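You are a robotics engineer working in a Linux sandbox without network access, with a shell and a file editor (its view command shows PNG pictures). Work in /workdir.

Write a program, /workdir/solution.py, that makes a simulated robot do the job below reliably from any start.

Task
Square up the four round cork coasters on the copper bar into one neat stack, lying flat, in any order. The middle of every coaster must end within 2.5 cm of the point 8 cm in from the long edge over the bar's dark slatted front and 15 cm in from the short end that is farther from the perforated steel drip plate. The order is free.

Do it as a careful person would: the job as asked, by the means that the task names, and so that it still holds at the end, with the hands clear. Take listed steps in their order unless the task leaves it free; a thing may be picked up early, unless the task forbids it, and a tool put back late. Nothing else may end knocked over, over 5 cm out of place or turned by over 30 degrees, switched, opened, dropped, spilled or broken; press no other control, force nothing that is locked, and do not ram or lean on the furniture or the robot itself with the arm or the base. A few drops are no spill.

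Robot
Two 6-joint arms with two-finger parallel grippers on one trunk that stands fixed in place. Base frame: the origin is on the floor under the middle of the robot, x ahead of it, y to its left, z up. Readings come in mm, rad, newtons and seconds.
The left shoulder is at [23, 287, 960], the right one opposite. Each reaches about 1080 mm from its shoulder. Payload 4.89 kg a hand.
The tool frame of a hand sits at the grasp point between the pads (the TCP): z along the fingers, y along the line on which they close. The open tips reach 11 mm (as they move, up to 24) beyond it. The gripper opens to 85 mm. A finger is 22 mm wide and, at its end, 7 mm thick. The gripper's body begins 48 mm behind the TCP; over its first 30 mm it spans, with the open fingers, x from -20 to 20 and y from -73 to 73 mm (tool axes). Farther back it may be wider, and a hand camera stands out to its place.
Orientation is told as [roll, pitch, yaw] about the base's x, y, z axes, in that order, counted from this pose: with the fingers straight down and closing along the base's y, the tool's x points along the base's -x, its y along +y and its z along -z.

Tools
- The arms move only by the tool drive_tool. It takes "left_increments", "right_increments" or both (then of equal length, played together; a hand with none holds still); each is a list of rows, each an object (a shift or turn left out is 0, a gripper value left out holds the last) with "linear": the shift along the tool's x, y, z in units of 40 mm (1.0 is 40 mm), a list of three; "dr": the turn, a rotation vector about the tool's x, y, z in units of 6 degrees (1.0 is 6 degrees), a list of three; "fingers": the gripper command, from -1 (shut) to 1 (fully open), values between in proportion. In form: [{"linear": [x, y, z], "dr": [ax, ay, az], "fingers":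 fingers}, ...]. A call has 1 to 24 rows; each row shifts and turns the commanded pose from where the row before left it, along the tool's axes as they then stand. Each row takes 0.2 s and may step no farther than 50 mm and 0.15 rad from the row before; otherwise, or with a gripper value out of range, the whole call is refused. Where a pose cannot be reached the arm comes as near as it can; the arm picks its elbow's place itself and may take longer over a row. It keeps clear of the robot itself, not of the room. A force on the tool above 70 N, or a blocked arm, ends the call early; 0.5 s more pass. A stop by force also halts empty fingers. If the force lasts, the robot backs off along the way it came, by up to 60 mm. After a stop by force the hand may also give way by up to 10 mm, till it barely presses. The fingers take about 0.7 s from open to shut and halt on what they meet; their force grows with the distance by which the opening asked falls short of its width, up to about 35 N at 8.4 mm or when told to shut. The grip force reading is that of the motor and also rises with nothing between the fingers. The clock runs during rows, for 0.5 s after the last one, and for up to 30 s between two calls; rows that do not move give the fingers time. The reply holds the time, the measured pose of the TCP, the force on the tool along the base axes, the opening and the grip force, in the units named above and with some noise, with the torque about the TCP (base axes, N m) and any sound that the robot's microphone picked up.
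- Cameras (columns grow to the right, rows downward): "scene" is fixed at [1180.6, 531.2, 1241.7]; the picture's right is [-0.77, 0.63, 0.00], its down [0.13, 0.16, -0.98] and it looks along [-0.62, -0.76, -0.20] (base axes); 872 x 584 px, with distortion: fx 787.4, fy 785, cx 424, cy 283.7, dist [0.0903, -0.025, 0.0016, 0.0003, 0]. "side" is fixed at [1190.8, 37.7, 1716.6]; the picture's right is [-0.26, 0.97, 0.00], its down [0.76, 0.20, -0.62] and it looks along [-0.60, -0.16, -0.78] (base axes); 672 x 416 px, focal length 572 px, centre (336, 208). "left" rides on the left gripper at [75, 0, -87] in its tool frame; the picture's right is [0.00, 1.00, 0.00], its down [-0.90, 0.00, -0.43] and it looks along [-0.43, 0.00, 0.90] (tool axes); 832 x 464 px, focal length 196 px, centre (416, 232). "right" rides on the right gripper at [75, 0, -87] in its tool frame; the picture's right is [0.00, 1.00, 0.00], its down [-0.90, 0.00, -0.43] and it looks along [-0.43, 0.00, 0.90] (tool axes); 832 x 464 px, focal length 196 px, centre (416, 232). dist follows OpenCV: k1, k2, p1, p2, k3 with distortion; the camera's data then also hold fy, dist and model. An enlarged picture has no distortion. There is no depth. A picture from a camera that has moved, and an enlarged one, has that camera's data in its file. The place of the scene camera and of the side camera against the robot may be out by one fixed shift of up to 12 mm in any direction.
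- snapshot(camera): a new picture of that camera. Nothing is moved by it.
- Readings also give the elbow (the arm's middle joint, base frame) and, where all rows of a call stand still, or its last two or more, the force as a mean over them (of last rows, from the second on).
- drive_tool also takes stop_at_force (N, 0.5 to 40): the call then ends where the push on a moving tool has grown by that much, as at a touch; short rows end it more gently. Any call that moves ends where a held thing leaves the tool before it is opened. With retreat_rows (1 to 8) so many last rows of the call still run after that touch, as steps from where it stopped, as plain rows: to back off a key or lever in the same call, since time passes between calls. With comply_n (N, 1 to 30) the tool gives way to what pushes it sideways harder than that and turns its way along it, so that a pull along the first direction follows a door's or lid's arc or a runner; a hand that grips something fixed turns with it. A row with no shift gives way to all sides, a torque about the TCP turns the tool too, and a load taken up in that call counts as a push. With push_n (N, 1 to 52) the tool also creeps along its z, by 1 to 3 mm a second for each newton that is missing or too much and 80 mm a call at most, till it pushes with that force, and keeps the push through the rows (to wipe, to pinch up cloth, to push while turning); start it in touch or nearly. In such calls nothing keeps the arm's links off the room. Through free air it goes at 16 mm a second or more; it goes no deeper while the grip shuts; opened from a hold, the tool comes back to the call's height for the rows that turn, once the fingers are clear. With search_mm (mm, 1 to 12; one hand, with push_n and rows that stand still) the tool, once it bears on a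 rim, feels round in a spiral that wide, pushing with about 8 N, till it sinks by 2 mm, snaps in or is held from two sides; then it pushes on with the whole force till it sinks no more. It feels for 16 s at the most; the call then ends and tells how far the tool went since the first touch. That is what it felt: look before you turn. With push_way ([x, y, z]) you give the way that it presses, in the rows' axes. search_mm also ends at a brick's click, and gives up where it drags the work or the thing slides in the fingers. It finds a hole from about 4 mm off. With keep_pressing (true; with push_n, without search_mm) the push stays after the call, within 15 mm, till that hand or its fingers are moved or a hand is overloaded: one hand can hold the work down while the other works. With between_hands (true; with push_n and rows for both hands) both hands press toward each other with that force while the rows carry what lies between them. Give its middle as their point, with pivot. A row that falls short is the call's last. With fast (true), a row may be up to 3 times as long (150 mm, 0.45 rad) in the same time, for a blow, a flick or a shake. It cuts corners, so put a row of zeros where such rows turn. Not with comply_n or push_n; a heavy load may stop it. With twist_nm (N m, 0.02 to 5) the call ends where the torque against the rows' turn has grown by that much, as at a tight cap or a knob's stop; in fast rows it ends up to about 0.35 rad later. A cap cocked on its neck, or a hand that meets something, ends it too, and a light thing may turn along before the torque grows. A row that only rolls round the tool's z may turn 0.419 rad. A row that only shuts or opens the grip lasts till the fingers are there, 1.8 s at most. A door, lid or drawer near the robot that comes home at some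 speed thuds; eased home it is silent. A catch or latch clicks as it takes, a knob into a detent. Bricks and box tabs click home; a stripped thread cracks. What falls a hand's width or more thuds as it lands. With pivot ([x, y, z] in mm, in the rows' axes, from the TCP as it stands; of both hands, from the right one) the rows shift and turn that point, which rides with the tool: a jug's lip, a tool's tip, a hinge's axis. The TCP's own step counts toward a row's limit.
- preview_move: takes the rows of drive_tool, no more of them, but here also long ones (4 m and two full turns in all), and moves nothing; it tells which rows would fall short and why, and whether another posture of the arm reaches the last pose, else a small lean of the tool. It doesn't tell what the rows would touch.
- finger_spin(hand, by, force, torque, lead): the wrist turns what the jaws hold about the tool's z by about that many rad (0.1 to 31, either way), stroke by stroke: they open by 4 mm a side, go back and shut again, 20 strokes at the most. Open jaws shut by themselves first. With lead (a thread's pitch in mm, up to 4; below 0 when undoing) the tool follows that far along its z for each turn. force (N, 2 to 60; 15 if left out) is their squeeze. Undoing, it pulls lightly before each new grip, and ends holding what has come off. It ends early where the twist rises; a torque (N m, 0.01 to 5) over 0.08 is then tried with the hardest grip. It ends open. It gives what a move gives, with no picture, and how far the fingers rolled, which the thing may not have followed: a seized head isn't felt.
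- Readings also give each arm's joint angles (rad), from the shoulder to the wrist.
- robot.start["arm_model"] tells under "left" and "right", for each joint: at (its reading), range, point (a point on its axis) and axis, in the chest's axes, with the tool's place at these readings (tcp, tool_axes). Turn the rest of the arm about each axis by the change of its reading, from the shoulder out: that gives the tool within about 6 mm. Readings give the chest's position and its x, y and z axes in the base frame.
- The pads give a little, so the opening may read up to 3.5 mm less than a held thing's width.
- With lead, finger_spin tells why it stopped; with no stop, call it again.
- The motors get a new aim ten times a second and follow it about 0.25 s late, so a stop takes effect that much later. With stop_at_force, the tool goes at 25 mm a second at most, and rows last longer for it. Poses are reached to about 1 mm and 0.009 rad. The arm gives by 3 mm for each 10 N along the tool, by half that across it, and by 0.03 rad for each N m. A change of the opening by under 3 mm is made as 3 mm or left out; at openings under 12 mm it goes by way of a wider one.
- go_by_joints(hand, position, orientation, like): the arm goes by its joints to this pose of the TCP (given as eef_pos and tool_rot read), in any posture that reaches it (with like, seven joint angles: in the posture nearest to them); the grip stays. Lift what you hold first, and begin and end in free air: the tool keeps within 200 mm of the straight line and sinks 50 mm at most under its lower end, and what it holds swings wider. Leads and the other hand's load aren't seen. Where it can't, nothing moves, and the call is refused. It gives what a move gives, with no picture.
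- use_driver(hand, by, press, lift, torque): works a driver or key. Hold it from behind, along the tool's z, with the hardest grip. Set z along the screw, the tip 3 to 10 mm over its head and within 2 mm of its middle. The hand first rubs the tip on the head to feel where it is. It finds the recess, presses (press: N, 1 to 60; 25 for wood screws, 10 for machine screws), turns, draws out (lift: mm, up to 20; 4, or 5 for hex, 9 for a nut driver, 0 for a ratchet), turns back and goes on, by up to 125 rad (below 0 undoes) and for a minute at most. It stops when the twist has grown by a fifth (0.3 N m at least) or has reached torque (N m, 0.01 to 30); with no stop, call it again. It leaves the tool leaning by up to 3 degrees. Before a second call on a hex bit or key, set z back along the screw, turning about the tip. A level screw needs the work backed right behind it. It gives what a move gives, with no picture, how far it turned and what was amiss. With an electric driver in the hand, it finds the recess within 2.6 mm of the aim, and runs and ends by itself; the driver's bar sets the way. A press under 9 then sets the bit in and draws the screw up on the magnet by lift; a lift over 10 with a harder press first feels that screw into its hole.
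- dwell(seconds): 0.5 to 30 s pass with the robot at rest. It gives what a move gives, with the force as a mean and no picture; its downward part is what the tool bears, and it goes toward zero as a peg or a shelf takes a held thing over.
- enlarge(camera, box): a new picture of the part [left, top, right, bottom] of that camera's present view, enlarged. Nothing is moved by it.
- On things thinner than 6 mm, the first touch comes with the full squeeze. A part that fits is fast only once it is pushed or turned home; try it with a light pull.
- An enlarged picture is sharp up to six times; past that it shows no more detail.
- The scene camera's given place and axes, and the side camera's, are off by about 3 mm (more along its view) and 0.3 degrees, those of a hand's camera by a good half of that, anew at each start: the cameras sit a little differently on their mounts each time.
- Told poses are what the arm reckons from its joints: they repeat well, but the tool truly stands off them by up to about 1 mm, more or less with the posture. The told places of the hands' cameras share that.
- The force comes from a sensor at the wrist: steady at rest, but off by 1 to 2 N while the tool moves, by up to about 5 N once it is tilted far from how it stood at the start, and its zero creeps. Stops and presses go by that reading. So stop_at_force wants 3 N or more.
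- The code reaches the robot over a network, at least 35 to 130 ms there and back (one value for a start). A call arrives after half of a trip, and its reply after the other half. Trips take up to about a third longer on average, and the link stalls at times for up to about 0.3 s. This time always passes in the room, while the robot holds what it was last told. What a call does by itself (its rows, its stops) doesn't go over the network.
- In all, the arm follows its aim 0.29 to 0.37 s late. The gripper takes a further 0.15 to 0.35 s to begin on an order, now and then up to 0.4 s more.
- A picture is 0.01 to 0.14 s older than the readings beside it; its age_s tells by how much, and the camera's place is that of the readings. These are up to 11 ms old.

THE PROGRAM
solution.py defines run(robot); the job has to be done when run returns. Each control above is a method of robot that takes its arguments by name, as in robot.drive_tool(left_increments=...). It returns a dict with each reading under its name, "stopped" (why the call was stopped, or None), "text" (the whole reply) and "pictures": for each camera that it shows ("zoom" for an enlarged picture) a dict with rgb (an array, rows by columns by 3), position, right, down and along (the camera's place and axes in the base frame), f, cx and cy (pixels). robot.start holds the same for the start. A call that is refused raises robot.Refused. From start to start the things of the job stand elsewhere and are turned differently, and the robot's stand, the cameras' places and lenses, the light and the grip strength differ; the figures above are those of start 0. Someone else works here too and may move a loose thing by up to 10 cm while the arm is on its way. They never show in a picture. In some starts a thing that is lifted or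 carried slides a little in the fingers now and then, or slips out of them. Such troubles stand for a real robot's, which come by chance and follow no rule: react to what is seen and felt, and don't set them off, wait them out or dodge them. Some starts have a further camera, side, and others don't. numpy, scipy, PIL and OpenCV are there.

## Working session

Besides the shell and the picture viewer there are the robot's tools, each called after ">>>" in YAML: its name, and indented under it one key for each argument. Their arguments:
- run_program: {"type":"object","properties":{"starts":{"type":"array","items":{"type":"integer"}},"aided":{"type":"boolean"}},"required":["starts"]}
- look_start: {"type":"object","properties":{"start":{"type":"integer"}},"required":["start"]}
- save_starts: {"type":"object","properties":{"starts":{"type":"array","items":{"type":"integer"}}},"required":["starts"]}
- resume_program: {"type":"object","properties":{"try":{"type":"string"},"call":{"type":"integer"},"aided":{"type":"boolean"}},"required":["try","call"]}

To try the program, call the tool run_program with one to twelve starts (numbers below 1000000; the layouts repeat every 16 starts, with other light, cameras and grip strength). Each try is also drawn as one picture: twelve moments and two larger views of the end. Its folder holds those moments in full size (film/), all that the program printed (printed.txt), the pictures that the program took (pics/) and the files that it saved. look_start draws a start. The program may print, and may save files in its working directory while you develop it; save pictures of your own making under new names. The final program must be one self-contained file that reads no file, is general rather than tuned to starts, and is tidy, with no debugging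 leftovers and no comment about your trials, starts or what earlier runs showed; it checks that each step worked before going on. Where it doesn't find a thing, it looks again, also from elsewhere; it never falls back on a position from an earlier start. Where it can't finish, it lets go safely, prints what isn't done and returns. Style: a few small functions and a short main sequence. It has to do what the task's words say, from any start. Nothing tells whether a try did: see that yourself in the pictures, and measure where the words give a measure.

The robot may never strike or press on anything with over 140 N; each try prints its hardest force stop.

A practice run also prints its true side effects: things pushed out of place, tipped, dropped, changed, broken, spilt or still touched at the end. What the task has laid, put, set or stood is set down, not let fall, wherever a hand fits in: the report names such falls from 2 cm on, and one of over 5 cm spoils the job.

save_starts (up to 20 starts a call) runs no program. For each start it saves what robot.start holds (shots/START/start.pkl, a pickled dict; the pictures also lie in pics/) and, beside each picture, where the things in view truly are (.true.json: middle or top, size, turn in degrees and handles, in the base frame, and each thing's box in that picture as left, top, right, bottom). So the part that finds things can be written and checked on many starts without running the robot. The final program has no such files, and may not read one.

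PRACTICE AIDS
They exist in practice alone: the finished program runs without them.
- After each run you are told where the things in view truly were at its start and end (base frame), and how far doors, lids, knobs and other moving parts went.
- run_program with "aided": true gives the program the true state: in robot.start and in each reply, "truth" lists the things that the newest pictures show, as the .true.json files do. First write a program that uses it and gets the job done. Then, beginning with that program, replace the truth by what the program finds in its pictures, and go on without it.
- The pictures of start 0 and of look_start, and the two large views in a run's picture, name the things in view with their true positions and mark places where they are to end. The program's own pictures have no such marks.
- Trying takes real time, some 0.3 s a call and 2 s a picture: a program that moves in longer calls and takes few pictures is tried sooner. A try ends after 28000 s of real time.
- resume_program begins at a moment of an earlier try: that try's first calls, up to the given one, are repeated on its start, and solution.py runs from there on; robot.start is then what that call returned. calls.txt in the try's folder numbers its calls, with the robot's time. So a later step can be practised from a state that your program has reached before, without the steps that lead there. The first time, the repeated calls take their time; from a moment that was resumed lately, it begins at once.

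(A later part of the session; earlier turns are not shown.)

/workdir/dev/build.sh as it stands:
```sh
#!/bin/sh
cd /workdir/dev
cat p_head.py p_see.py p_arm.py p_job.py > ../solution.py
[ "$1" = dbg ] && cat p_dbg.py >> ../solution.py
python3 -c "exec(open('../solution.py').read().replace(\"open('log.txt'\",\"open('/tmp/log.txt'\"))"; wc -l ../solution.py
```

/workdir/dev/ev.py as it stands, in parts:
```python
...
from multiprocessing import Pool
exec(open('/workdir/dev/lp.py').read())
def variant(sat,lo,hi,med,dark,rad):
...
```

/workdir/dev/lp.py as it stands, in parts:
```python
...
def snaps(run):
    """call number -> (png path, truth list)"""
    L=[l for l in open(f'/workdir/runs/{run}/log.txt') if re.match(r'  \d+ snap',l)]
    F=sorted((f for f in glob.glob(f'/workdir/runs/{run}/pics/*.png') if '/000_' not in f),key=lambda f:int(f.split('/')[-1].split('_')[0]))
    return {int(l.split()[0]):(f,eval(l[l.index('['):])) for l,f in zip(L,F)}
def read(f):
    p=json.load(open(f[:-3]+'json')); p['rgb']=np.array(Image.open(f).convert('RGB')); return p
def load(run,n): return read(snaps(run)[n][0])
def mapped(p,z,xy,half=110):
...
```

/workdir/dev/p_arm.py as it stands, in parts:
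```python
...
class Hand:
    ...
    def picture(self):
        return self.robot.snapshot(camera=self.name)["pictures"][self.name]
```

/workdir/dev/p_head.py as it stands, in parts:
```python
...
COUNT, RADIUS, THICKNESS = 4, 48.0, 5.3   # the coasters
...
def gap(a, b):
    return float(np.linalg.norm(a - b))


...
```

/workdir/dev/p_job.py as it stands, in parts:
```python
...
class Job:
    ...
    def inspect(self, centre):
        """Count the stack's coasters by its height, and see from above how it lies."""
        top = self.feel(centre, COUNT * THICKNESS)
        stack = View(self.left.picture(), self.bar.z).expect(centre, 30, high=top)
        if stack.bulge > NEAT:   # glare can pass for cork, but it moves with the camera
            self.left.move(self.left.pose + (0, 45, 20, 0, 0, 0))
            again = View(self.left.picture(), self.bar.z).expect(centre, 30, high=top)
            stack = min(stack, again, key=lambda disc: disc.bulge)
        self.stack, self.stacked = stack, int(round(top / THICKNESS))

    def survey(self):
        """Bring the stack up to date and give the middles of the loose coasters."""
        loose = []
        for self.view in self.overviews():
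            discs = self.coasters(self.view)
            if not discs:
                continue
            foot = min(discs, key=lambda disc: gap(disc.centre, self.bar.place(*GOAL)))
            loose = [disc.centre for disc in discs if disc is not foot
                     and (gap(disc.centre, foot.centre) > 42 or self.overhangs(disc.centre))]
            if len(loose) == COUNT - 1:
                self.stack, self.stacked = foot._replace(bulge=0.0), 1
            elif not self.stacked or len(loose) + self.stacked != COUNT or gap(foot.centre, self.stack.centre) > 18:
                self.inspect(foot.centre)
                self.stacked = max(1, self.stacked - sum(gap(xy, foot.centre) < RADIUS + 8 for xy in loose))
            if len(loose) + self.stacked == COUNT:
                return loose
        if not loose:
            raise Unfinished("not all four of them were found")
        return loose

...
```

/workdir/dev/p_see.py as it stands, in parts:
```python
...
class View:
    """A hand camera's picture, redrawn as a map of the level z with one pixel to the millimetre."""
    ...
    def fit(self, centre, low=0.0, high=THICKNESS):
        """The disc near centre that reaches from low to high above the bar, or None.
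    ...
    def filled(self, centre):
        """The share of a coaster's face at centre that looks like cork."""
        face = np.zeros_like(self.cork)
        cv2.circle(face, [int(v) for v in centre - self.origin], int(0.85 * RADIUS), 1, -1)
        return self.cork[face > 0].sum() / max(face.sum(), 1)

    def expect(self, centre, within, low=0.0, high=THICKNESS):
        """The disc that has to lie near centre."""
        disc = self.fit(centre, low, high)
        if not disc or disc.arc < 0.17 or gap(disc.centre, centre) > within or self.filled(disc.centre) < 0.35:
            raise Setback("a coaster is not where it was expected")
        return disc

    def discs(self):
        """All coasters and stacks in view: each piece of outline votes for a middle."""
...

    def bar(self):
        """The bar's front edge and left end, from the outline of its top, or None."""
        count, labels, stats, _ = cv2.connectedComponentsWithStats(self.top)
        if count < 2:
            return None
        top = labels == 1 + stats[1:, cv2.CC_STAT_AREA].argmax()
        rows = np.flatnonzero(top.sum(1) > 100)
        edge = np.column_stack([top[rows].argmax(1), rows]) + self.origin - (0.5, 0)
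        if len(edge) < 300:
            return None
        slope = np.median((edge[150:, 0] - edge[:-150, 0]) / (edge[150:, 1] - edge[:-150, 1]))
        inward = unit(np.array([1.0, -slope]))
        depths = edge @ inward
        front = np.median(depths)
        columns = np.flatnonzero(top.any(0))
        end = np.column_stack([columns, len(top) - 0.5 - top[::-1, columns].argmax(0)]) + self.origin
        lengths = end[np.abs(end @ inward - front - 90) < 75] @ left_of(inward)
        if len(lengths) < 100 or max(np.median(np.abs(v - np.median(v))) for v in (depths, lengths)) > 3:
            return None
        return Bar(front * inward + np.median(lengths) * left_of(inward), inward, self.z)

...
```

>>> run_program:
  starts: [26,20,24,25,27,29,30,31]
  aided: true

```text
start 26: the program ran to its end; ended at 37 s after 18 calls; force stops 0; side effects: none; picture: runs/009_start26/film.png
truly, at the start (base frame, mm): coaster middle [751.0, 117.0, 948.0], turned -12.0 degrees; copper bar top top [1010.0, -525.0, 945.0], turned -90.0 degrees; cork coaster middle [741.0, -32.0, 947.0], turned -23.0 degrees; cork coaster middle [800.0, -213.0, 947.0], turned 72.0 degrees; cork coaster middle [880.0, -60.0, 947.0], turned -90.0 degrees
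truly, at the end (base frame, mm): coaster middle [751.0, 117.0, 948.0], turned -12.0 degrees; copper bar top top [1010.0, -525.0, 945.0], turned -90.0 degrees; cork coaster middle [741.0, -32.0, 947.0], turned -23.0 degrees; cork coaster middle [800.0, -213.0, 947.0], turned 72.0 degrees; cork coaster middle [880.0, -60.0, 947.0], turned -90.0 degrees
Traceback (most recent call last):
  File "solution.py", line 684, in run
    try: _run(spy)
         ~~~~^^^^^
  File "solution.py", line 629, in run
    job.finish()
    ~~~~~~~~~~^^
  File "solution.py", line 619, in finish
    if self.step():
       ~~~~~~~~~^^
  File "solution.py", line 672, in g
    try: r = f(*a, **k)
             ~^^^^^^^^^
  File "solution.py", line 608, in step
    self.slide_stack(loose)
    ~~~~~~~~~~~~~~~~^^^^^^^
  File "solution.py", line 672, in g
    try: r = f(*a, **k)
             ~^^^^^^^^^
  File "solution.py", line 510, in slide_stack
    self.slide(stroke, LANDING + max(stack.bulge, 0))
    ~~~~~~~~~~^^^^^^^^^^^^^^^^^^^^^^^^^^^^^^^^^^^^^^^
  File "solution.py", line 670, in g
    head = f"{name}({', '.join(_fmt(x) for x in a)})"
                     ~~~~~~~~~^^^^^^^^^^^^^^^^^^^^
  File "solution.py", line 670, in <genexpr>
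    head = f"{name}({', '.join(_fmt(x) for x in a)})"
                               ~~~~^^^
  File "solution.py", line 661, in _fmt
    if isinstance(v, Stroke): return f"Stroke({v.hand.name} {np.round(v.centre)}->{np.round(v.target)} lean{np.linalg.norm(v.lean):.0f} yaw{v.yaw:.0f})"
                                                                                                                           ^^^^^^
AttributeError: 'Stroke' object has no attribute 'lean'

t 37.1 calls 18 steps 1 []

start 20: the program ran to its end; ended at 38 s after 18 calls; force stops 0; side effects: none; picture: runs/009_start20/film.png
truly, at the start (base frame, mm): coaster middle [786.0, 47.0, 948.0], turned 83.0 degrees; copper bar top top [1010.0, -575.0, 945.0], turned -90.0 degrees; cork coaster middle [770.0, -110.0, 947.0], turned -90.0 degrees; cork coaster middle [798.0, -250.0, 947.0], turned -42.0 degrees; cork coaster middle [880.0, -110.0, 947.0], turned -90.0 degrees
truly, at the end (base frame, mm): coaster middle [786.0, 47.0, 948.0], turned 83.0 degrees; copper bar top top [1010.0, -575.0, 945.0], turned -90.0 degrees; cork coaster middle [770.0, -110.0, 947.0], turned -90.0 degrees; cork coaster middle [798.0, -250.0, 947.0], turned -42.0 degrees; cork coaster middle [880.0, -110.0, 947.0], turned -90.0 degrees
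Traceback (most recent call last):
  File "solution.py", line 684, in run
    try: _run(spy)
         ~~~~^^^^^
  File "solution.py", line 629, in run
    job.finish()
    ~~~~~~~~~~^^
  File "solution.py", line 619, in finish
    if self.step():
       ~~~~~~~~~^^
  File "solution.py", line 672, in g
    try: r = f(*a, **k)
             ~^^^^^^^^^
  File "solution.py", line 608, in step
    self.slide_stack(loose)
    ~~~~~~~~~~~~~~~~^^^^^^^
  File "solution.py", line 672, in g
    try: r = f(*a, **k)
             ~^^^^^^^^^
  File "solution.py", line 510, in slide_stack
    self.slide(stroke, LANDING + max(stack.bulge, 0))
    ~~~~~~~~~~^^^^^^^^^^^^^^^^^^^^^^^^^^^^^^^^^^^^^^^
  File "solution.py", line 670, in g
    head = f"{name}({', '.join(_fmt(x) for x in a)})"
                     ~~~~~~~~~^^^^^^^^^^^^^^^^^^^^
  File "solution.py", line 670, in <genexpr>
    head = f"{name}({', '.join(_fmt(x) for x in a)})"
                               ~~~~^^^
  File "solution.py", line 661, in _fmt
    if isinstance(v, Stroke): return f"Stroke({v.hand.name} {np.round(v.centre)}->{np.round(v.target)} lean{np.linalg.norm(v.lean):.0f} yaw{v.yaw:.0f})"
                                                                                                                           ^^^^^^
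AttributeError: 'Stroke' object has no attribute 'lean'

t 38.3 calls 18 steps 1 []

start 24: the program ran to its end; ended at 39 s after 18 calls; force stops 0; side effects: none; picture: runs/009_start24/film.png
truly, at the start (base frame, mm): coaster middle [822.0, 95.0, 948.0], turned 112.0 degrees; copper bar top top [1060.0, -575.0, 945.0], turned -90.0 degrees; cork coaster middle [791.0, -114.0, 947.0], turned 140.0 degrees; cork coaster middle [844.0, -282.0, 947.0], turned 163.0 degrees; cork coaster middle [930.0, -110.0, 947.0], turned -90.0 degrees
truly, at the end (base frame, mm): coaster middle [822.0, 95.0, 948.0], turned 112.0 degrees; copper bar top top [1060.0, -575.0, 945.0], turned -90.0 degrees; cork coaster middle [791.0, -114.0, 947.0], turned 140.0 degrees; cork coaster middle [844.0, -282.0, 947.0], turned 163.0 degrees; cork coaster middle [930.0, -110.0, 947.0], turned -90.0 degrees
Traceback (most recent call last):
  File "solution.py", line 684, in run
    try: _run(spy)
         ~~~~^^^^^
  File "solution.py", line 629, in run
    job.finish()
    ~~~~~~~~~~^^
  File "solution.py", line 619, in finish
    if self.step():
       ~~~~~~~~~^^
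  File "solution.py", line 672, in g
    try: r = f(*a, **k)
             ~^^^^^^^^^
  File "solution.py", line 608, in step
    self.slide_stack(loose)
    ~~~~~~~~~~~~~~~~^^^^^^^
  File "solution.py", line 672, in g
    try: r = f(*a, **k)
             ~^^^^^^^^^
  File "solution.py", line 510, in slide_stack
    self.slide(stroke, LANDING + max(stack.bulge, 0))
    ~~~~~~~~~~^^^^^^^^^^^^^^^^^^^^^^^^^^^^^^^^^^^^^^^
  File "solution.py", line 670, in g
    head = f"{name}({', '.join(_fmt(x) for x in a)})"
                     ~~~~~~~~~^^^^^^^^^^^^^^^^^^^^
  File "solution.py", line 670, in <genexpr>
    head = f"{name}({', '.join(_fmt(x) for x in a)})"
                               ~~~~^^^
  File "solution.py", line 661, in _fmt
    if isinstance(v, Stroke): return f"Stroke({v.hand.name} {np.round(v.centre)}->{np.round(v.target)} lean{np.linalg.norm(v.lean):.0f} yaw{v.yaw:.0f})"
                                                                                                                           ^^^^^^
AttributeError: 'Stroke' object has no attribute 'lean'

t 38.6 calls 18 steps 1 []

start 25: the program ran to its end; ended at 40 s after 20 calls; force stops 0; side effects: none; picture: runs/009_start25/film.png
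truly, at the start (base frame, mm): coaster middle [839.0, 68.0, 948.0], turned 137.0 degrees; copper bar top top [1060.0, -575.0, 945.0], turned -90.0 degrees; cork coaster middle [793.0, -82.0, 947.0], turned 116.0 degrees; cork coaster middle [840.0, -255.0, 947.0], turned -125.0 degrees; cork coaster middle [930.0, -110.0, 947.0], turned -90.0 degrees
truly, at the end (base frame, mm): coaster middle [839.0, 68.0, 948.0], turned 137.0 degrees; copper bar top top [1060.0, -575.0, 945.0], turned -90.0 degrees; cork coaster middle [793.0, -82.0, 947.0], turned 116.0 degrees; cork coaster middle [840.0, -255.0, 947.0], turned -125.0 degrees; cork coaster middle [930.0, -110.0, 947.0], turned -90.0 degrees
Traceback (most recent call last):
  File "solution.py", line 684, in run
    try: _run(spy)
         ~~~~^^^^^
  File "solution.py", line 629, in run
    job.finish()
    ~~~~~~~~~~^^
  File "solution.py", line 619, in finish
    if self.step():
       ~~~~~~~~~^^
  File "solution.py", line 672, in g
    try: r = f(*a, **k)
             ~^^^^^^^^^
  File "solution.py", line 608, in step
    self.slide_stack(loose)
    ~~~~~~~~~~~~~~~~^^^^^^^
  File "solution.py", line 672, in g
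    try: r = f(*a, **k)
             ~^^^^^^^^^
  File "solution.py", line 510, in slide_stack
    self.slide(stroke, LANDING + max(stack.bulge, 0))
    ~~~~~~~~~~^^^^^^^^^^^^^^^^^^^^^^^^^^^^^^^^^^^^^^^
  File "solution.py", line 670, in g
    head = f"{name}({', '.join(_fmt(x) for x in a)})"
                     ~~~~~~~~~^^^^^^^^^^^^^^^^^^^^
  File "solution.py", line 670, in <genexpr>
    head = f"{name}({', '.join(_fmt(x) for x in a)})"
                               ~~~~^^^
  File "solution.py", line 661, in _fmt
    if isinstance(v, Stroke): return f"Stroke({v.hand.name} {np.round(v.centre)}->{np.round(v.target)} lean{np.linalg.norm(v.lean):.0f} yaw{v.yaw:.0f})"
                                                                                                                           ^^^^^^
AttributeError: 'Stroke' object has no attribute 'lean'

t 40.2 calls 20 steps 1 []

start 27: the program ran to its end; ended at 38 s after 18 calls; force stops 0; side effects: none; picture: runs/009_start27/film.png
truly, at the start (base frame, mm): coaster middle [773.0, 54.0, 948.0], turned -49.0 degrees; cork coaster middle [770.0, -110.0, 947.0], turned -90.0 degrees; cork coaster middle [762.0, -270.0, 947.0], turned 150.0 degrees; cork coaster middle [880.0, -110.0, 947.0], turned -90.0 degrees
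truly, at the end (base frame, mm): coaster middle [773.0, 54.0, 948.0], turned -49.0 degrees; copper bar top top [1010.0, -575.0, 945.0], turned -90.0 degrees; cork coaster middle [770.0, -110.0, 947.0], turned -90.0 degrees; cork coaster middle [762.0, -270.0, 947.0], turned 150.0 degrees; cork coaster middle [880.0, -110.0, 947.0], turned -90.0 degrees
Traceback (most recent call last):
  File "solution.py", line 684, in run
    try: _run(spy)
         ~~~~^^^^^
  File "solution.py", line 629, in run
    job.finish()
    ~~~~~~~~~~^^
  File "solution.py", line 619, in finish
    if self.step():
       ~~~~~~~~~^^
  File "solution.py", line 672, in g
    try: r = f(*a, **k)
             ~^^^^^^^^^
  File "solution.py", line 608, in step
    self.slide_stack(loose)
    ~~~~~~~~~~~~~~~~^^^^^^^
  File "solution.py", line 672, in g
    try: r = f(*a, **k)
             ~^^^^^^^^^
  File "solution.py", line 510, in slide_stack
    self.slide(stroke, LANDING + max(stack.bulge, 0))
    ~~~~~~~~~~^^^^^^^^^^^^^^^^^^^^^^^^^^^^^^^^^^^^^^^
  File "solution.py", line 670, in g
    head = f"{name}({', '.join(_fmt(x) for x in a)})"
                     ~~~~~~~~~^^^^^^^^^^^^^^^^^^^^
  File "solution.py", line 670, in <genexpr>
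    head = f"{name}({', '.join(_fmt(x) for x in a)})"
                               ~~~~^^^
  File "solution.py", line 661, in _fmt
    if isinstance(v, Stroke): return f"Stroke({v.hand.name} {np.round(v.centre)}->{np.round(v.target)} lean{np.linalg.norm(v.lean):.0f} yaw{v.yaw:.0f})"
                                                                                                                           ^^^^^^
AttributeError: 'Stroke' object has no attribute 'lean'

t 38.2 calls 18 steps 1 []

start 29: the program ran to its end; ended at 39 s after 18 calls; force stops 0; side effects: none; picture: runs/009_start29/film.png
truly, at the start (base frame, mm): coaster middle [817.0, 66.0, 948.0], turned 151.0 degrees; copper bar top top [1060.0, -575.0, 945.0], turned -90.0 degrees; cork coaster middle [820.0, -110.0, 947.0], turned -90.0 degrees; cork coaster middle [865.0, -239.0, 947.0], turned -147.0 degrees; cork coaster middle [930.0, -110.0, 947.0], turned -90.0 degrees
truly, at the end (base frame, mm): coaster middle [817.0, 66.0, 948.0], turned 151.0 degrees; copper bar top top [1060.0, -575.0, 945.0], turned -90.0 degrees; cork coaster middle [820.0, -110.0, 947.0], turned -90.0 degrees; cork coaster middle [865.0, -239.0, 947.0], turned -147.0 degrees; cork coaster middle [930.0, -110.0, 947.0], turned -90.0 degrees
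Traceback (most recent call last):
  File "solution.py", line 684, in run
    try: _run(spy)
         ~~~~^^^^^
  File "solution.py", line 629, in run
    job.finish()
    ~~~~~~~~~~^^
  File "solution.py", line 619, in finish
    if self.step():
       ~~~~~~~~~^^
  File "solution.py", line 672, in g
    try: r = f(*a, **k)
             ~^^^^^^^^^
  File "solution.py", line 608, in step
    self.slide_stack(loose)
    ~~~~~~~~~~~~~~~~^^^^^^^
  File "solution.py", line 672, in g
    try: r = f(*a, **k)
             ~^^^^^^^^^
  File "solution.py", line 510, in slide_stack
    self.slide(stroke, LANDING + max(stack.bulge, 0))
    ~~~~~~~~~~^^^^^^^^^^^^^^^^^^^^^^^^^^^^^^^^^^^^^^^
  File "solution.py", line 670, in g
    head = f"{name}({', '.join(_fmt(x) for x in a)})"
                     ~~~~~~~~~^^^^^^^^^^^^^^^^^^^^
  File "solution.py", line 670, in <genexpr>
    head = f"{name}({', '.join(_fmt(x) for x in a)})"
                               ~~~~^^^
  File "solution.py", line 661, in _fmt
    if isinstance(v, Stroke): return f"Stroke({v.hand.name} {np.round(v.centre)}->{np.round(v.target)} lean{np.linalg.norm(v.lean):.0f} yaw{v.yaw:.0f})"
                                                                                                                           ^^^^^^
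AttributeError: 'Stroke' object has no attribute 'lean'

t 38.8 calls 18 steps 1 []

start 30: the program ran to its end; ended at 38 s after 18 calls; force stops 0; side effects: none; picture: runs/009_start30/film.png
truly, at the start (base frame, mm): coaster middle [769.0, 66.0, 948.0], turned -44.0 degrees; copper bar top top [1010.0, -575.0, 945.0], turned -90.0 degrees; cork coaster middle [770.0, -110.0, 947.0], turned -90.0 degrees; cork coaster middle [758.0, -267.0, 947.0], turned 20.0 degrees; cork coaster middle [880.0, -110.0, 947.0], turned -90.0 degrees
truly, at the end (base frame, mm): coaster middle [769.0, 66.0, 948.0], turned -44.0 degrees; copper bar top top [1010.0, -575.0, 945.0], turned -90.0 degrees; cork coaster middle [770.0, -110.0, 947.0], turned -90.0 degrees; cork coaster middle [758.0, -267.0, 947.0], turned 20.0 degrees; cork coaster middle [880.0, -110.0, 947.0], turned -90.0 degrees
Traceback (most recent call last):
  File "solution.py", line 684, in run
    try: _run(spy)
         ~~~~^^^^^
  File "solution.py", line 629, in run
    job.finish()
    ~~~~~~~~~~^^
  File "solution.py", line 619, in finish
    if self.step():
       ~~~~~~~~~^^
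  File "solution.py", line 672, in g
    try: r = f(*a, **k)
             ~^^^^^^^^^
  File "solution.py", line 608, in step
    self.slide_stack(loose)
    ~~~~~~~~~~~~~~~~^^^^^^^
  File "solution.py", line 672, in g
    try: r = f(*a, **k)
             ~^^^^^^^^^
  File "solution.py", line 510, in slide_stack
    self.slide(stroke, LANDING + max(stack.bulge, 0))
    ~~~~~~~~~~^^^^^^^^^^^^^^^^^^^^^^^^^^^^^^^^^^^^^^^
  File "solution.py", line 670, in g
    head = f"{name}({', '.join(_fmt(x) for x in a)})"
                     ~~~~~~~~~^^^^^^^^^^^^^^^^^^^^
  File "solution.py", line 670, in <genexpr>
    head = f"{name}({', '.join(_fmt(x) for x in a)})"
                               ~~~~^^^
  File "solution.py", line 661, in _fmt
    if isinstance(v, Stroke): return f"Stroke({v.hand.name} {np.round(v.centre)}->{np.round(v.target)} lean{np.linalg.norm(v.lean):.0f} yaw{v.yaw:.0f})"
                                                                                                                           ^^^^^^
AttributeError: 'Stroke' object has no attribute 'lean'

t 37.5 calls 18 steps 1 []

start 31: the program ran to its end; ended at 37 s after 18 calls; force stops 0; side effects: none; picture: runs/009_start31/film.png
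truly, at the start (base frame, mm): coaster middle [762.0, 0.0, 948.0], turned -103.0 degrees; copper bar top top [1010.0, -625.0, 945.0], turned -90.0 degrees; cork coaster middle [742.0, -168.0, 947.0], turned -100.0 degrees; cork coaster middle [761.0, -345.0, 947.0], turned -126.0 degrees; cork coaster middle [867.0, -160.0, 947.0], turned -95.0 degrees
truly, at the end (base frame, mm): coaster middle [762.0, 0.0, 948.0], turned -103.0 degrees; copper bar top top [1010.0, -625.0, 945.0], turned -90.0 degrees; cork coaster middle [742.0, -168.0, 947.0], turned -100.0 degrees; cork coaster middle [761.0, -345.0, 947.0], turned -126.0 degrees; cork coaster middle [867.0, -160.0, 947.0], turned -95.0 degrees
Traceback (most recent call last):
  File "solution.py", line 684, in run
    try: _run(spy)
         ~~~~^^^^^
  File "solution.py", line 629, in run
    job.finish()
    ~~~~~~~~~~^^
  File "solution.py", line 619, in finish
    if self.step():
       ~~~~~~~~~^^
  File "solution.py", line 672, in g
    try: r = f(*a, **k)
             ~^^^^^^^^^
  File "solution.py", line 608, in step
    self.slide_stack(loose)
    ~~~~~~~~~~~~~~~~^^^^^^^
  File "solution.py", line 672, in g
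    try: r = f(*a, **k)
             ~^^^^^^^^^
  File "solution.py", line 510, in slide_stack
    self.slide(stroke, LANDING + max(stack.bulge, 0))
    ~~~~~~~~~~^^^^^^^^^^^^^^^^^^^^^^^^^^^^^^^^^^^^^^^
  File "solution.py", line 670, in g
    head = f"{name}({', '.join(_fmt(x) for x in a)})"
                     ~~~~~~~~~^^^^^^^^^^^^^^^^^^^^
  File "solution.py", line 670, in <genexpr>
    head = f"{name}({', '.join(_fmt(x) for x in a)})"
                               ~~~~^^^
  File "solution.py", line 661, in _fmt
    if isinstance(v, Stroke): return f"Stroke({v.hand.name} {np.round(v.centre)}->{np.round(v.target)} lean{np.linalg.norm(v.lean):.0f} yaw{v.yaw:.0f})"
                                                                                                                           ^^^^^^
AttributeError: 'Stroke' object has no attribute 'lean'

t 37.1 calls 18 steps 1 []
```

```bash
cd /workdir/dev; sed -i 's/lean{np.linalg.norm(v.lean):.0f}/tilt{v.tilt}/; s/except Exception: print(_tb.format_exc())/except Exception as e: print("CRASH", repr(e)); print(_tb.format_exc(), file=_LOG)/' p_dbg.py; ./build.sh dbg
```

```text
688 ../solution.py
```

>>> run_program:
  starts: [26]
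  aided: true

```text
start 26: the program ran to its end; ended at 379 s after 240 calls; force stops 0; side effects: none; picture: runs/010_start26/film.png
truly, at the start (base frame, mm): coaster middle [751.0, 117.0, 948.0], turned -12.0 degrees; copper bar top top [1010.0, -525.0, 945.0], turned -90.0 degrees; cork coaster middle [741.0, -32.0, 947.0], turned -23.0 degrees; cork coaster middle [800.0, -213.0, 947.0], turned 72.0 degrees; cork coaster middle [880.0, -60.0, 947.0], turned -90.0 degrees
truly, at the end (base frame, mm): coaster middle [761.0, 252.0, 948.0], turned -9.0 degrees; copper bar top top [1010.0, -525.0, 945.0], turned -90.0 degrees; cork coaster middle [760.0, 252.0, 953.0], turned -19.0 degrees; cork coaster middle [762.0, 248.0, 958.0], turned 66.0 degrees; cork coaster middle [761.0, 251.0, 963.0], turned -92.0 degrees
t 379.3 calls 240 steps 12 ['slide: where it was expected', 'survey: where it was expected', 'survey: where it was expected']
```

```bash
cd /workdir; grep -B2 -E "^! expect" runs/010_start26/log.txt | cut -c1-170; python3 - <<'E'
exec(open('/workdir/dev/lp.py').read())
run='010_start26'; L=open(f'runs/{run}/log.txt').read().splitlines(); ims=[]
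for i,l in enumerate(L):
    if l.startswith('! expect'):
        s=[x for x in L[:i] if ' snap ' in x][-1]; n=int(s.split()[0]); xy=np.array([float(x) for x in l[l.index('[')+1:l.index(']')].split()])
        p=load(run,n); v,im=mapped(p,945,xy); ims.append(im); print(n,v.fit(xy,0,15),v.filled(xy))
Image.fromarray(np.vstack([np.hstack(ims),cv2.resize(p['rgb'],(440*len(ims),440*len(ims)*464//832))])).save('/tmp/m1.png')
E
```

```text
  43 t=74.6 r n1 [771.7, -58.6, 966.2] [0.0, 0.78, 2.416] F [3.2, 3.0, -3.8] w 66.4  
  44 snap right [(725.0, 257.0, 948.0, 0), (796.0, 42.0, 947.0, 0), (800.0, -213.0, 947.0, 0), (880.0, -60.0, 947.0, 0)]
! expect(., [741.  -30.7], 10.2) Setback a coaster is not where it was expected
--
= feel(., [730.3 282.4], 21.2) 20.6
  196 snap left [(729.0, 257.0, 948.0, 0), (728.0, 257.0, 953.0, 0), (729.0, 253.0, 958.0, 0), (729.0, 257.0, 963.0, 0)]
! expect(., [730.3 282.4], 30) Setback a coaster is not where it was expected
--
= feel(., [767.5 276.1], 21.2) 20.5
  228 snap left [(761.0, 252.0, 948.0, 0), (760.0, 252.0, 953.0, 0), (762.0, 248.0, 958.0, 0), (761.0, 252.0, 963.0, 0)]
! expect(., [767.5 276.1], 30) Setback a coaster is not where it was expected
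44 None 0.0
196 None 0.8597014925373134
228 None 0.8670646766169154
```

View /tmp/m1.png

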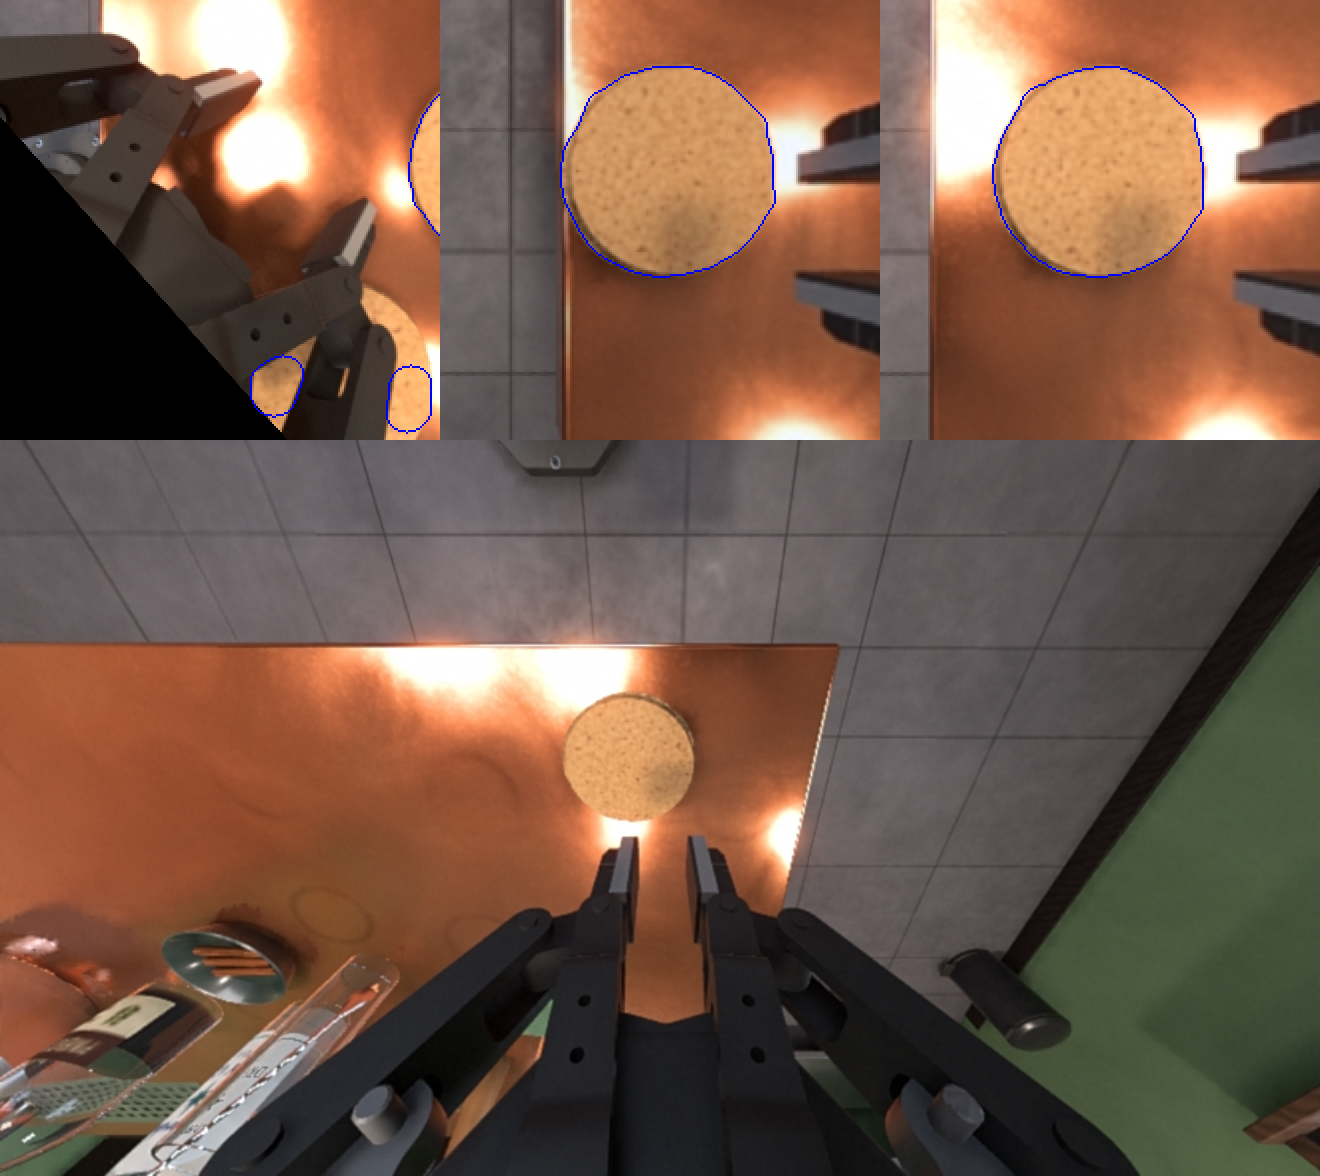

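```bash
cd /workdir/dev; python3 - <<'E'
s=open('p_see.py').read()
s=s.replace('''    def bar(self):
''','''    def stack_near(self, xy, height):
        """The stack of this height that lies nearest to xy."""
        middle = min((disc.centre for disc in self.discs()), key=lambda centre: gap(centre, xy), default=xy)
        return self.expect(middle if gap(middle, xy) < 45 else xy, 15, high=height)

    def bar(self):
''')
open('p_see.py','w').write(s)
s=open('p_job.py').read()
s=s.replace("View(self.left.picture(), self.bar.z).expect(centre, 30, high=top)","View(self.left.picture(), self.bar.z).stack_near(centre, top)")
s=s.replace('''            elif not self.stacked or len(loose) + self.stacked != COUNT or gap(foot.centre, self.stack.centre) > 18:
''','''            elif (not self.stacked or len(loose) + self.stacked != COUNT
                  or gap(foot.centre, self.stack.centre) > 12 + self.stacked * THICKNESS):
''')
open('p_job.py','w').write(s)
E
./build.sh dbg
```

```text
694 ../solution.py
```

>>> run_program:
  starts: [20,24,25,27,29,30,31,34]
  aided: true

```text
start 20: the program ran to its end; ended at 364 s after 222 calls; force stops 0; side effects: none; picture: runs/011_start20/film.png
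truly, at the start (base frame, mm): coaster middle [786.0, 47.0, 948.0], turned 83.0 degrees; copper bar top top [1010.0, -575.0, 945.0], turned -90.0 degrees; cork coaster middle [770.0, -110.0, 947.0], turned -90.0 degrees; cork coaster middle [798.0, -250.0, 947.0], turned -42.0 degrees; cork coaster middle [880.0, -110.0, 947.0], turned -90.0 degrees
truly, at the end (base frame, mm): coaster middle [762.0, 200.0, 948.0], turned 85.0 degrees; copper bar top top [1010.0, -575.0, 945.0], turned -90.0 degrees; cork coaster middle [761.0, 199.0, 953.0], turned -99.0 degrees; cork coaster middle [761.0, 198.0, 958.0], turned -43.0 degrees; cork coaster middle [760.0, 199.0, 963.0], turned -87.0 degrees
truly, parts that move: kitchen scale tare button slides from 0 (shut) to 2 (open) mm: -0 at the start, -0 to -0 on the way, -0 at the end
t 364.1 calls 222 steps 10 ['slide: where it was expected']

start 24: the program ran to its end; ended at 346 s after 207 calls; force stops 0; side effects: none; picture: runs/011_start24/film.png
truly, at the start (base frame, mm): coaster middle [822.0, 95.0, 948.0], turned 112.0 degrees; copper bar top top [1060.0, -575.0, 945.0], turned -90.0 degrees; cork coaster middle [791.0, -114.0, 947.0], turned 140.0 degrees; cork coaster middle [844.0, -282.0, 947.0], turned 163.0 degrees; cork coaster middle [930.0, -110.0, 947.0], turned -90.0 degrees
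truly, at the end (base frame, mm): coaster middle [813.0, 201.0, 948.0], turned 111.0 degrees; copper bar top top [1060.0, -575.0, 945.0], turned -90.0 degrees; cork coaster middle [812.0, 199.0, 953.0], turned 133.0 degrees; cork coaster middle [812.0, 200.0, 958.0], turned 170.0 degrees; cork coaster middle [812.0, 199.0, 963.0], turned -95.0 degrees
truly, parts that move: kitchen scale tare button slides from 0 (shut) to 2 (open) mm: -0 at the start, -0 to -0 on the way, -0 at the end
t 346.1 calls 207 steps 9 []

start 25: the program ran to its end; ended at 361 s after 217 calls; force stops 0; side effects: none; picture: runs/011_start25/film.png
truly, at the start (base frame, mm): coaster middle [839.0, 68.0, 948.0], turned 137.0 degrees; copper bar top top [1060.0, -575.0, 945.0], turned -90.0 degrees; cork coaster middle [793.0, -82.0, 947.0], turned 116.0 degrees; cork coaster middle [840.0, -255.0, 947.0], turned -125.0 degrees; cork coaster middle [930.0, -110.0, 947.0], turned -90.0 degrees
truly, at the end (base frame, mm): coaster middle [813.0, 201.0, 948.0], turned 129.0 degrees; copper bar top top [1060.0, -575.0, 945.0], turned -90.0 degrees; cork coaster middle [812.0, 199.0, 953.0], turned 118.0 degrees; cork coaster middle [812.0, 201.0, 958.0], turned -118.0 degrees; cork coaster middle [811.0, 200.0, 963.0], turned -98.0 degrees
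truly, parts that move: kitchen scale tare button slides from 0 (shut) to 2 (open) mm: -0 at the start, -0 to -0 on the way, -0 at the end
t 361.0 calls 217 steps 10 ['slide:came down on something']

start 27: the program ran to its end; ended at 345 s after 208 calls; force stops 0; side effects: none; picture: runs/011_start27/film.png
truly, at the start (base frame, mm): coaster middle [773.0, 54.0, 948.0], turned -49.0 degrees; cork coaster middle [770.0, -110.0, 947.0], turned -90.0 degrees; cork coaster middle [762.0, -270.0, 947.0], turned 150.0 degrees; cork coaster middle [880.0, -110.0, 947.0], turned -90.0 degrees
truly, at the end (base frame, mm): coaster middle [761.0, 195.0, 948.0], turned -48.0 degrees; copper bar top top [1010.0, -575.0, 945.0], turned -90.0 degrees; cork coaster middle [760.0, 197.0, 953.0], turned -83.0 degrees; cork coaster middle [760.0, 196.0, 958.0], turned 148.0 degrees; cork coaster middle [761.0, 194.0, 963.0], turned -90.0 degrees
t 345.0 calls 208 steps 9 []

start 29: the program ran to its end; ended at 361 s after 218 calls; force stops 0; side effects: none; picture: runs/011_start29/film.png
truly, at the start (base frame, mm): coaster middle [817.0, 66.0, 948.0], turned 151.0 degrees; copper bar top top [1060.0, -575.0, 945.0], turned -90.0 degrees; cork coaster middle [820.0, -110.0, 947.0], turned -90.0 degrees; cork coaster middle [865.0, -239.0, 947.0], turned -147.0 degrees; cork coaster middle [930.0, -110.0, 947.0], turned -90.0 degrees
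truly, at the end (base frame, mm): coaster middle [813.0, 193.0, 948.0], turned 154.0 degrees; copper bar top top [1060.0, -575.0, 945.0], turned -90.0 degrees; cork coaster middle [812.0, 193.0, 953.0], turned -83.0 degrees; cork coaster middle [813.0, 193.0, 958.0], turned -150.0 degrees; cork coaster middle [812.0, 193.0, 963.0], turned -89.0 degrees
t 361.4 calls 218 steps 10 ['slide: where it was expected']

start 30: the program ran to its end; ended at 331 s after 206 calls; force stops 0; side effects: none; picture: runs/011_start30/film.png
truly, at the start (base frame, mm): coaster middle [769.0, 66.0, 948.0], turned -44.0 degrees; copper bar top top [1010.0, -575.0, 945.0], turned -90.0 degrees; cork coaster middle [770.0, -110.0, 947.0], turned -90.0 degrees; cork coaster middle [758.0, -267.0, 947.0], turned 20.0 degrees; cork coaster middle [880.0, -110.0, 947.0], turned -90.0 degrees
truly, at the end (base frame, mm): coaster middle [764.0, 198.0, 948.0], turned -45.0 degrees; copper bar top top [1010.0, -575.0, 945.0], turned -90.0 degrees; cork coaster middle [763.0, 200.0, 953.0], turned -83.0 degrees; cork coaster middle [763.0, 197.0, 958.0], turned 12.0 degrees; cork coaster middle [763.0, 197.0, 963.0], turned -92.0 degrees
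truly, parts that move: kitchen scale tare button slides from 0 (shut) to 2 (open) mm: -0 at the start, -0 to -0 on the way, -0 at the end
t 331.4 calls 206 steps 9 []

start 31: the program ran to its end; ended at 336 s after 214 calls; force stops 0; side effects: none; picture: runs/011_start31/film.png
truly, at the start (base frame, mm): coaster middle [762.0, 0.0, 948.0], turned -103.0 degrees; copper bar top top [1010.0, -625.0, 945.0], turned -90.0 degrees; cork coaster middle [742.0, -168.0, 947.0], turned -100.0 degrees; cork coaster middle [761.0, -345.0, 947.0], turned -126.0 degrees; cork coaster middle [867.0, -160.0, 947.0], turned -95.0 degrees
truly, at the end (base frame, mm): coaster middle [763.0, 142.0, 948.0], turned -104.0 degrees; copper bar top top [1010.0, -625.0, 945.0], turned -90.0 degrees; cork coaster middle [761.0, 142.0, 953.0], turned -100.0 degrees; cork coaster middle [762.0, 141.0, 958.0], turned -132.0 degrees; cork coaster middle [762.0, 139.0, 963.0], turned -99.0 degrees
t 336.1 calls 214 steps 10 ['slide:came down on something']

start 34: the program ran to its end; ended at 346 s after 207 calls; force stops 0; side effects: none; picture: runs/011_start34/film.png
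truly, at the start (base frame, mm): coaster middle [799.0, 71.0, 948.0], turned -122.0 degrees; copper bar top top [1010.0, -525.0, 945.0], turned -90.0 degrees; cork coaster middle [770.0, -60.0, 947.0], turned -90.0 degrees; cork coaster middle [802.0, -306.0, 947.0], turned 54.0 degrees; cork coaster middle [880.0, -60.0, 947.0], turned -90.0 degrees; cinnamon stick middle [970.0, -180.0, 954.0], turned -93.0 degrees; cinnamon stick middle [985.0, -180.0, 954.0], turned -90.0 degrees; garnish dish middle [985.0, -180.0, 956.0], turned -90.0 degrees; cinnamon stick middle [1000.0, -180.0, 954.0], turned -87.0 degrees
truly, at the end (base frame, mm): coaster middle [761.0, 243.0, 948.0], turned -122.0 degrees; copper bar top top [1010.0, -525.0, 945.0], turned -90.0 degrees; cork coaster middle [759.0, 244.0, 953.0], turned -82.0 degrees; cork coaster middle [758.0, 243.0, 958.0], turned 50.0 degrees; cork coaster middle [758.0, 243.0, 963.0], turned -95.0 degrees
truly, parts that move: kitchen scale tare button slides from 0 (shut) to 2 (open) mm: -0 at the start, -0 to -0 on the way, -0 at the end
t 346.1 calls 207 steps 9 []
```

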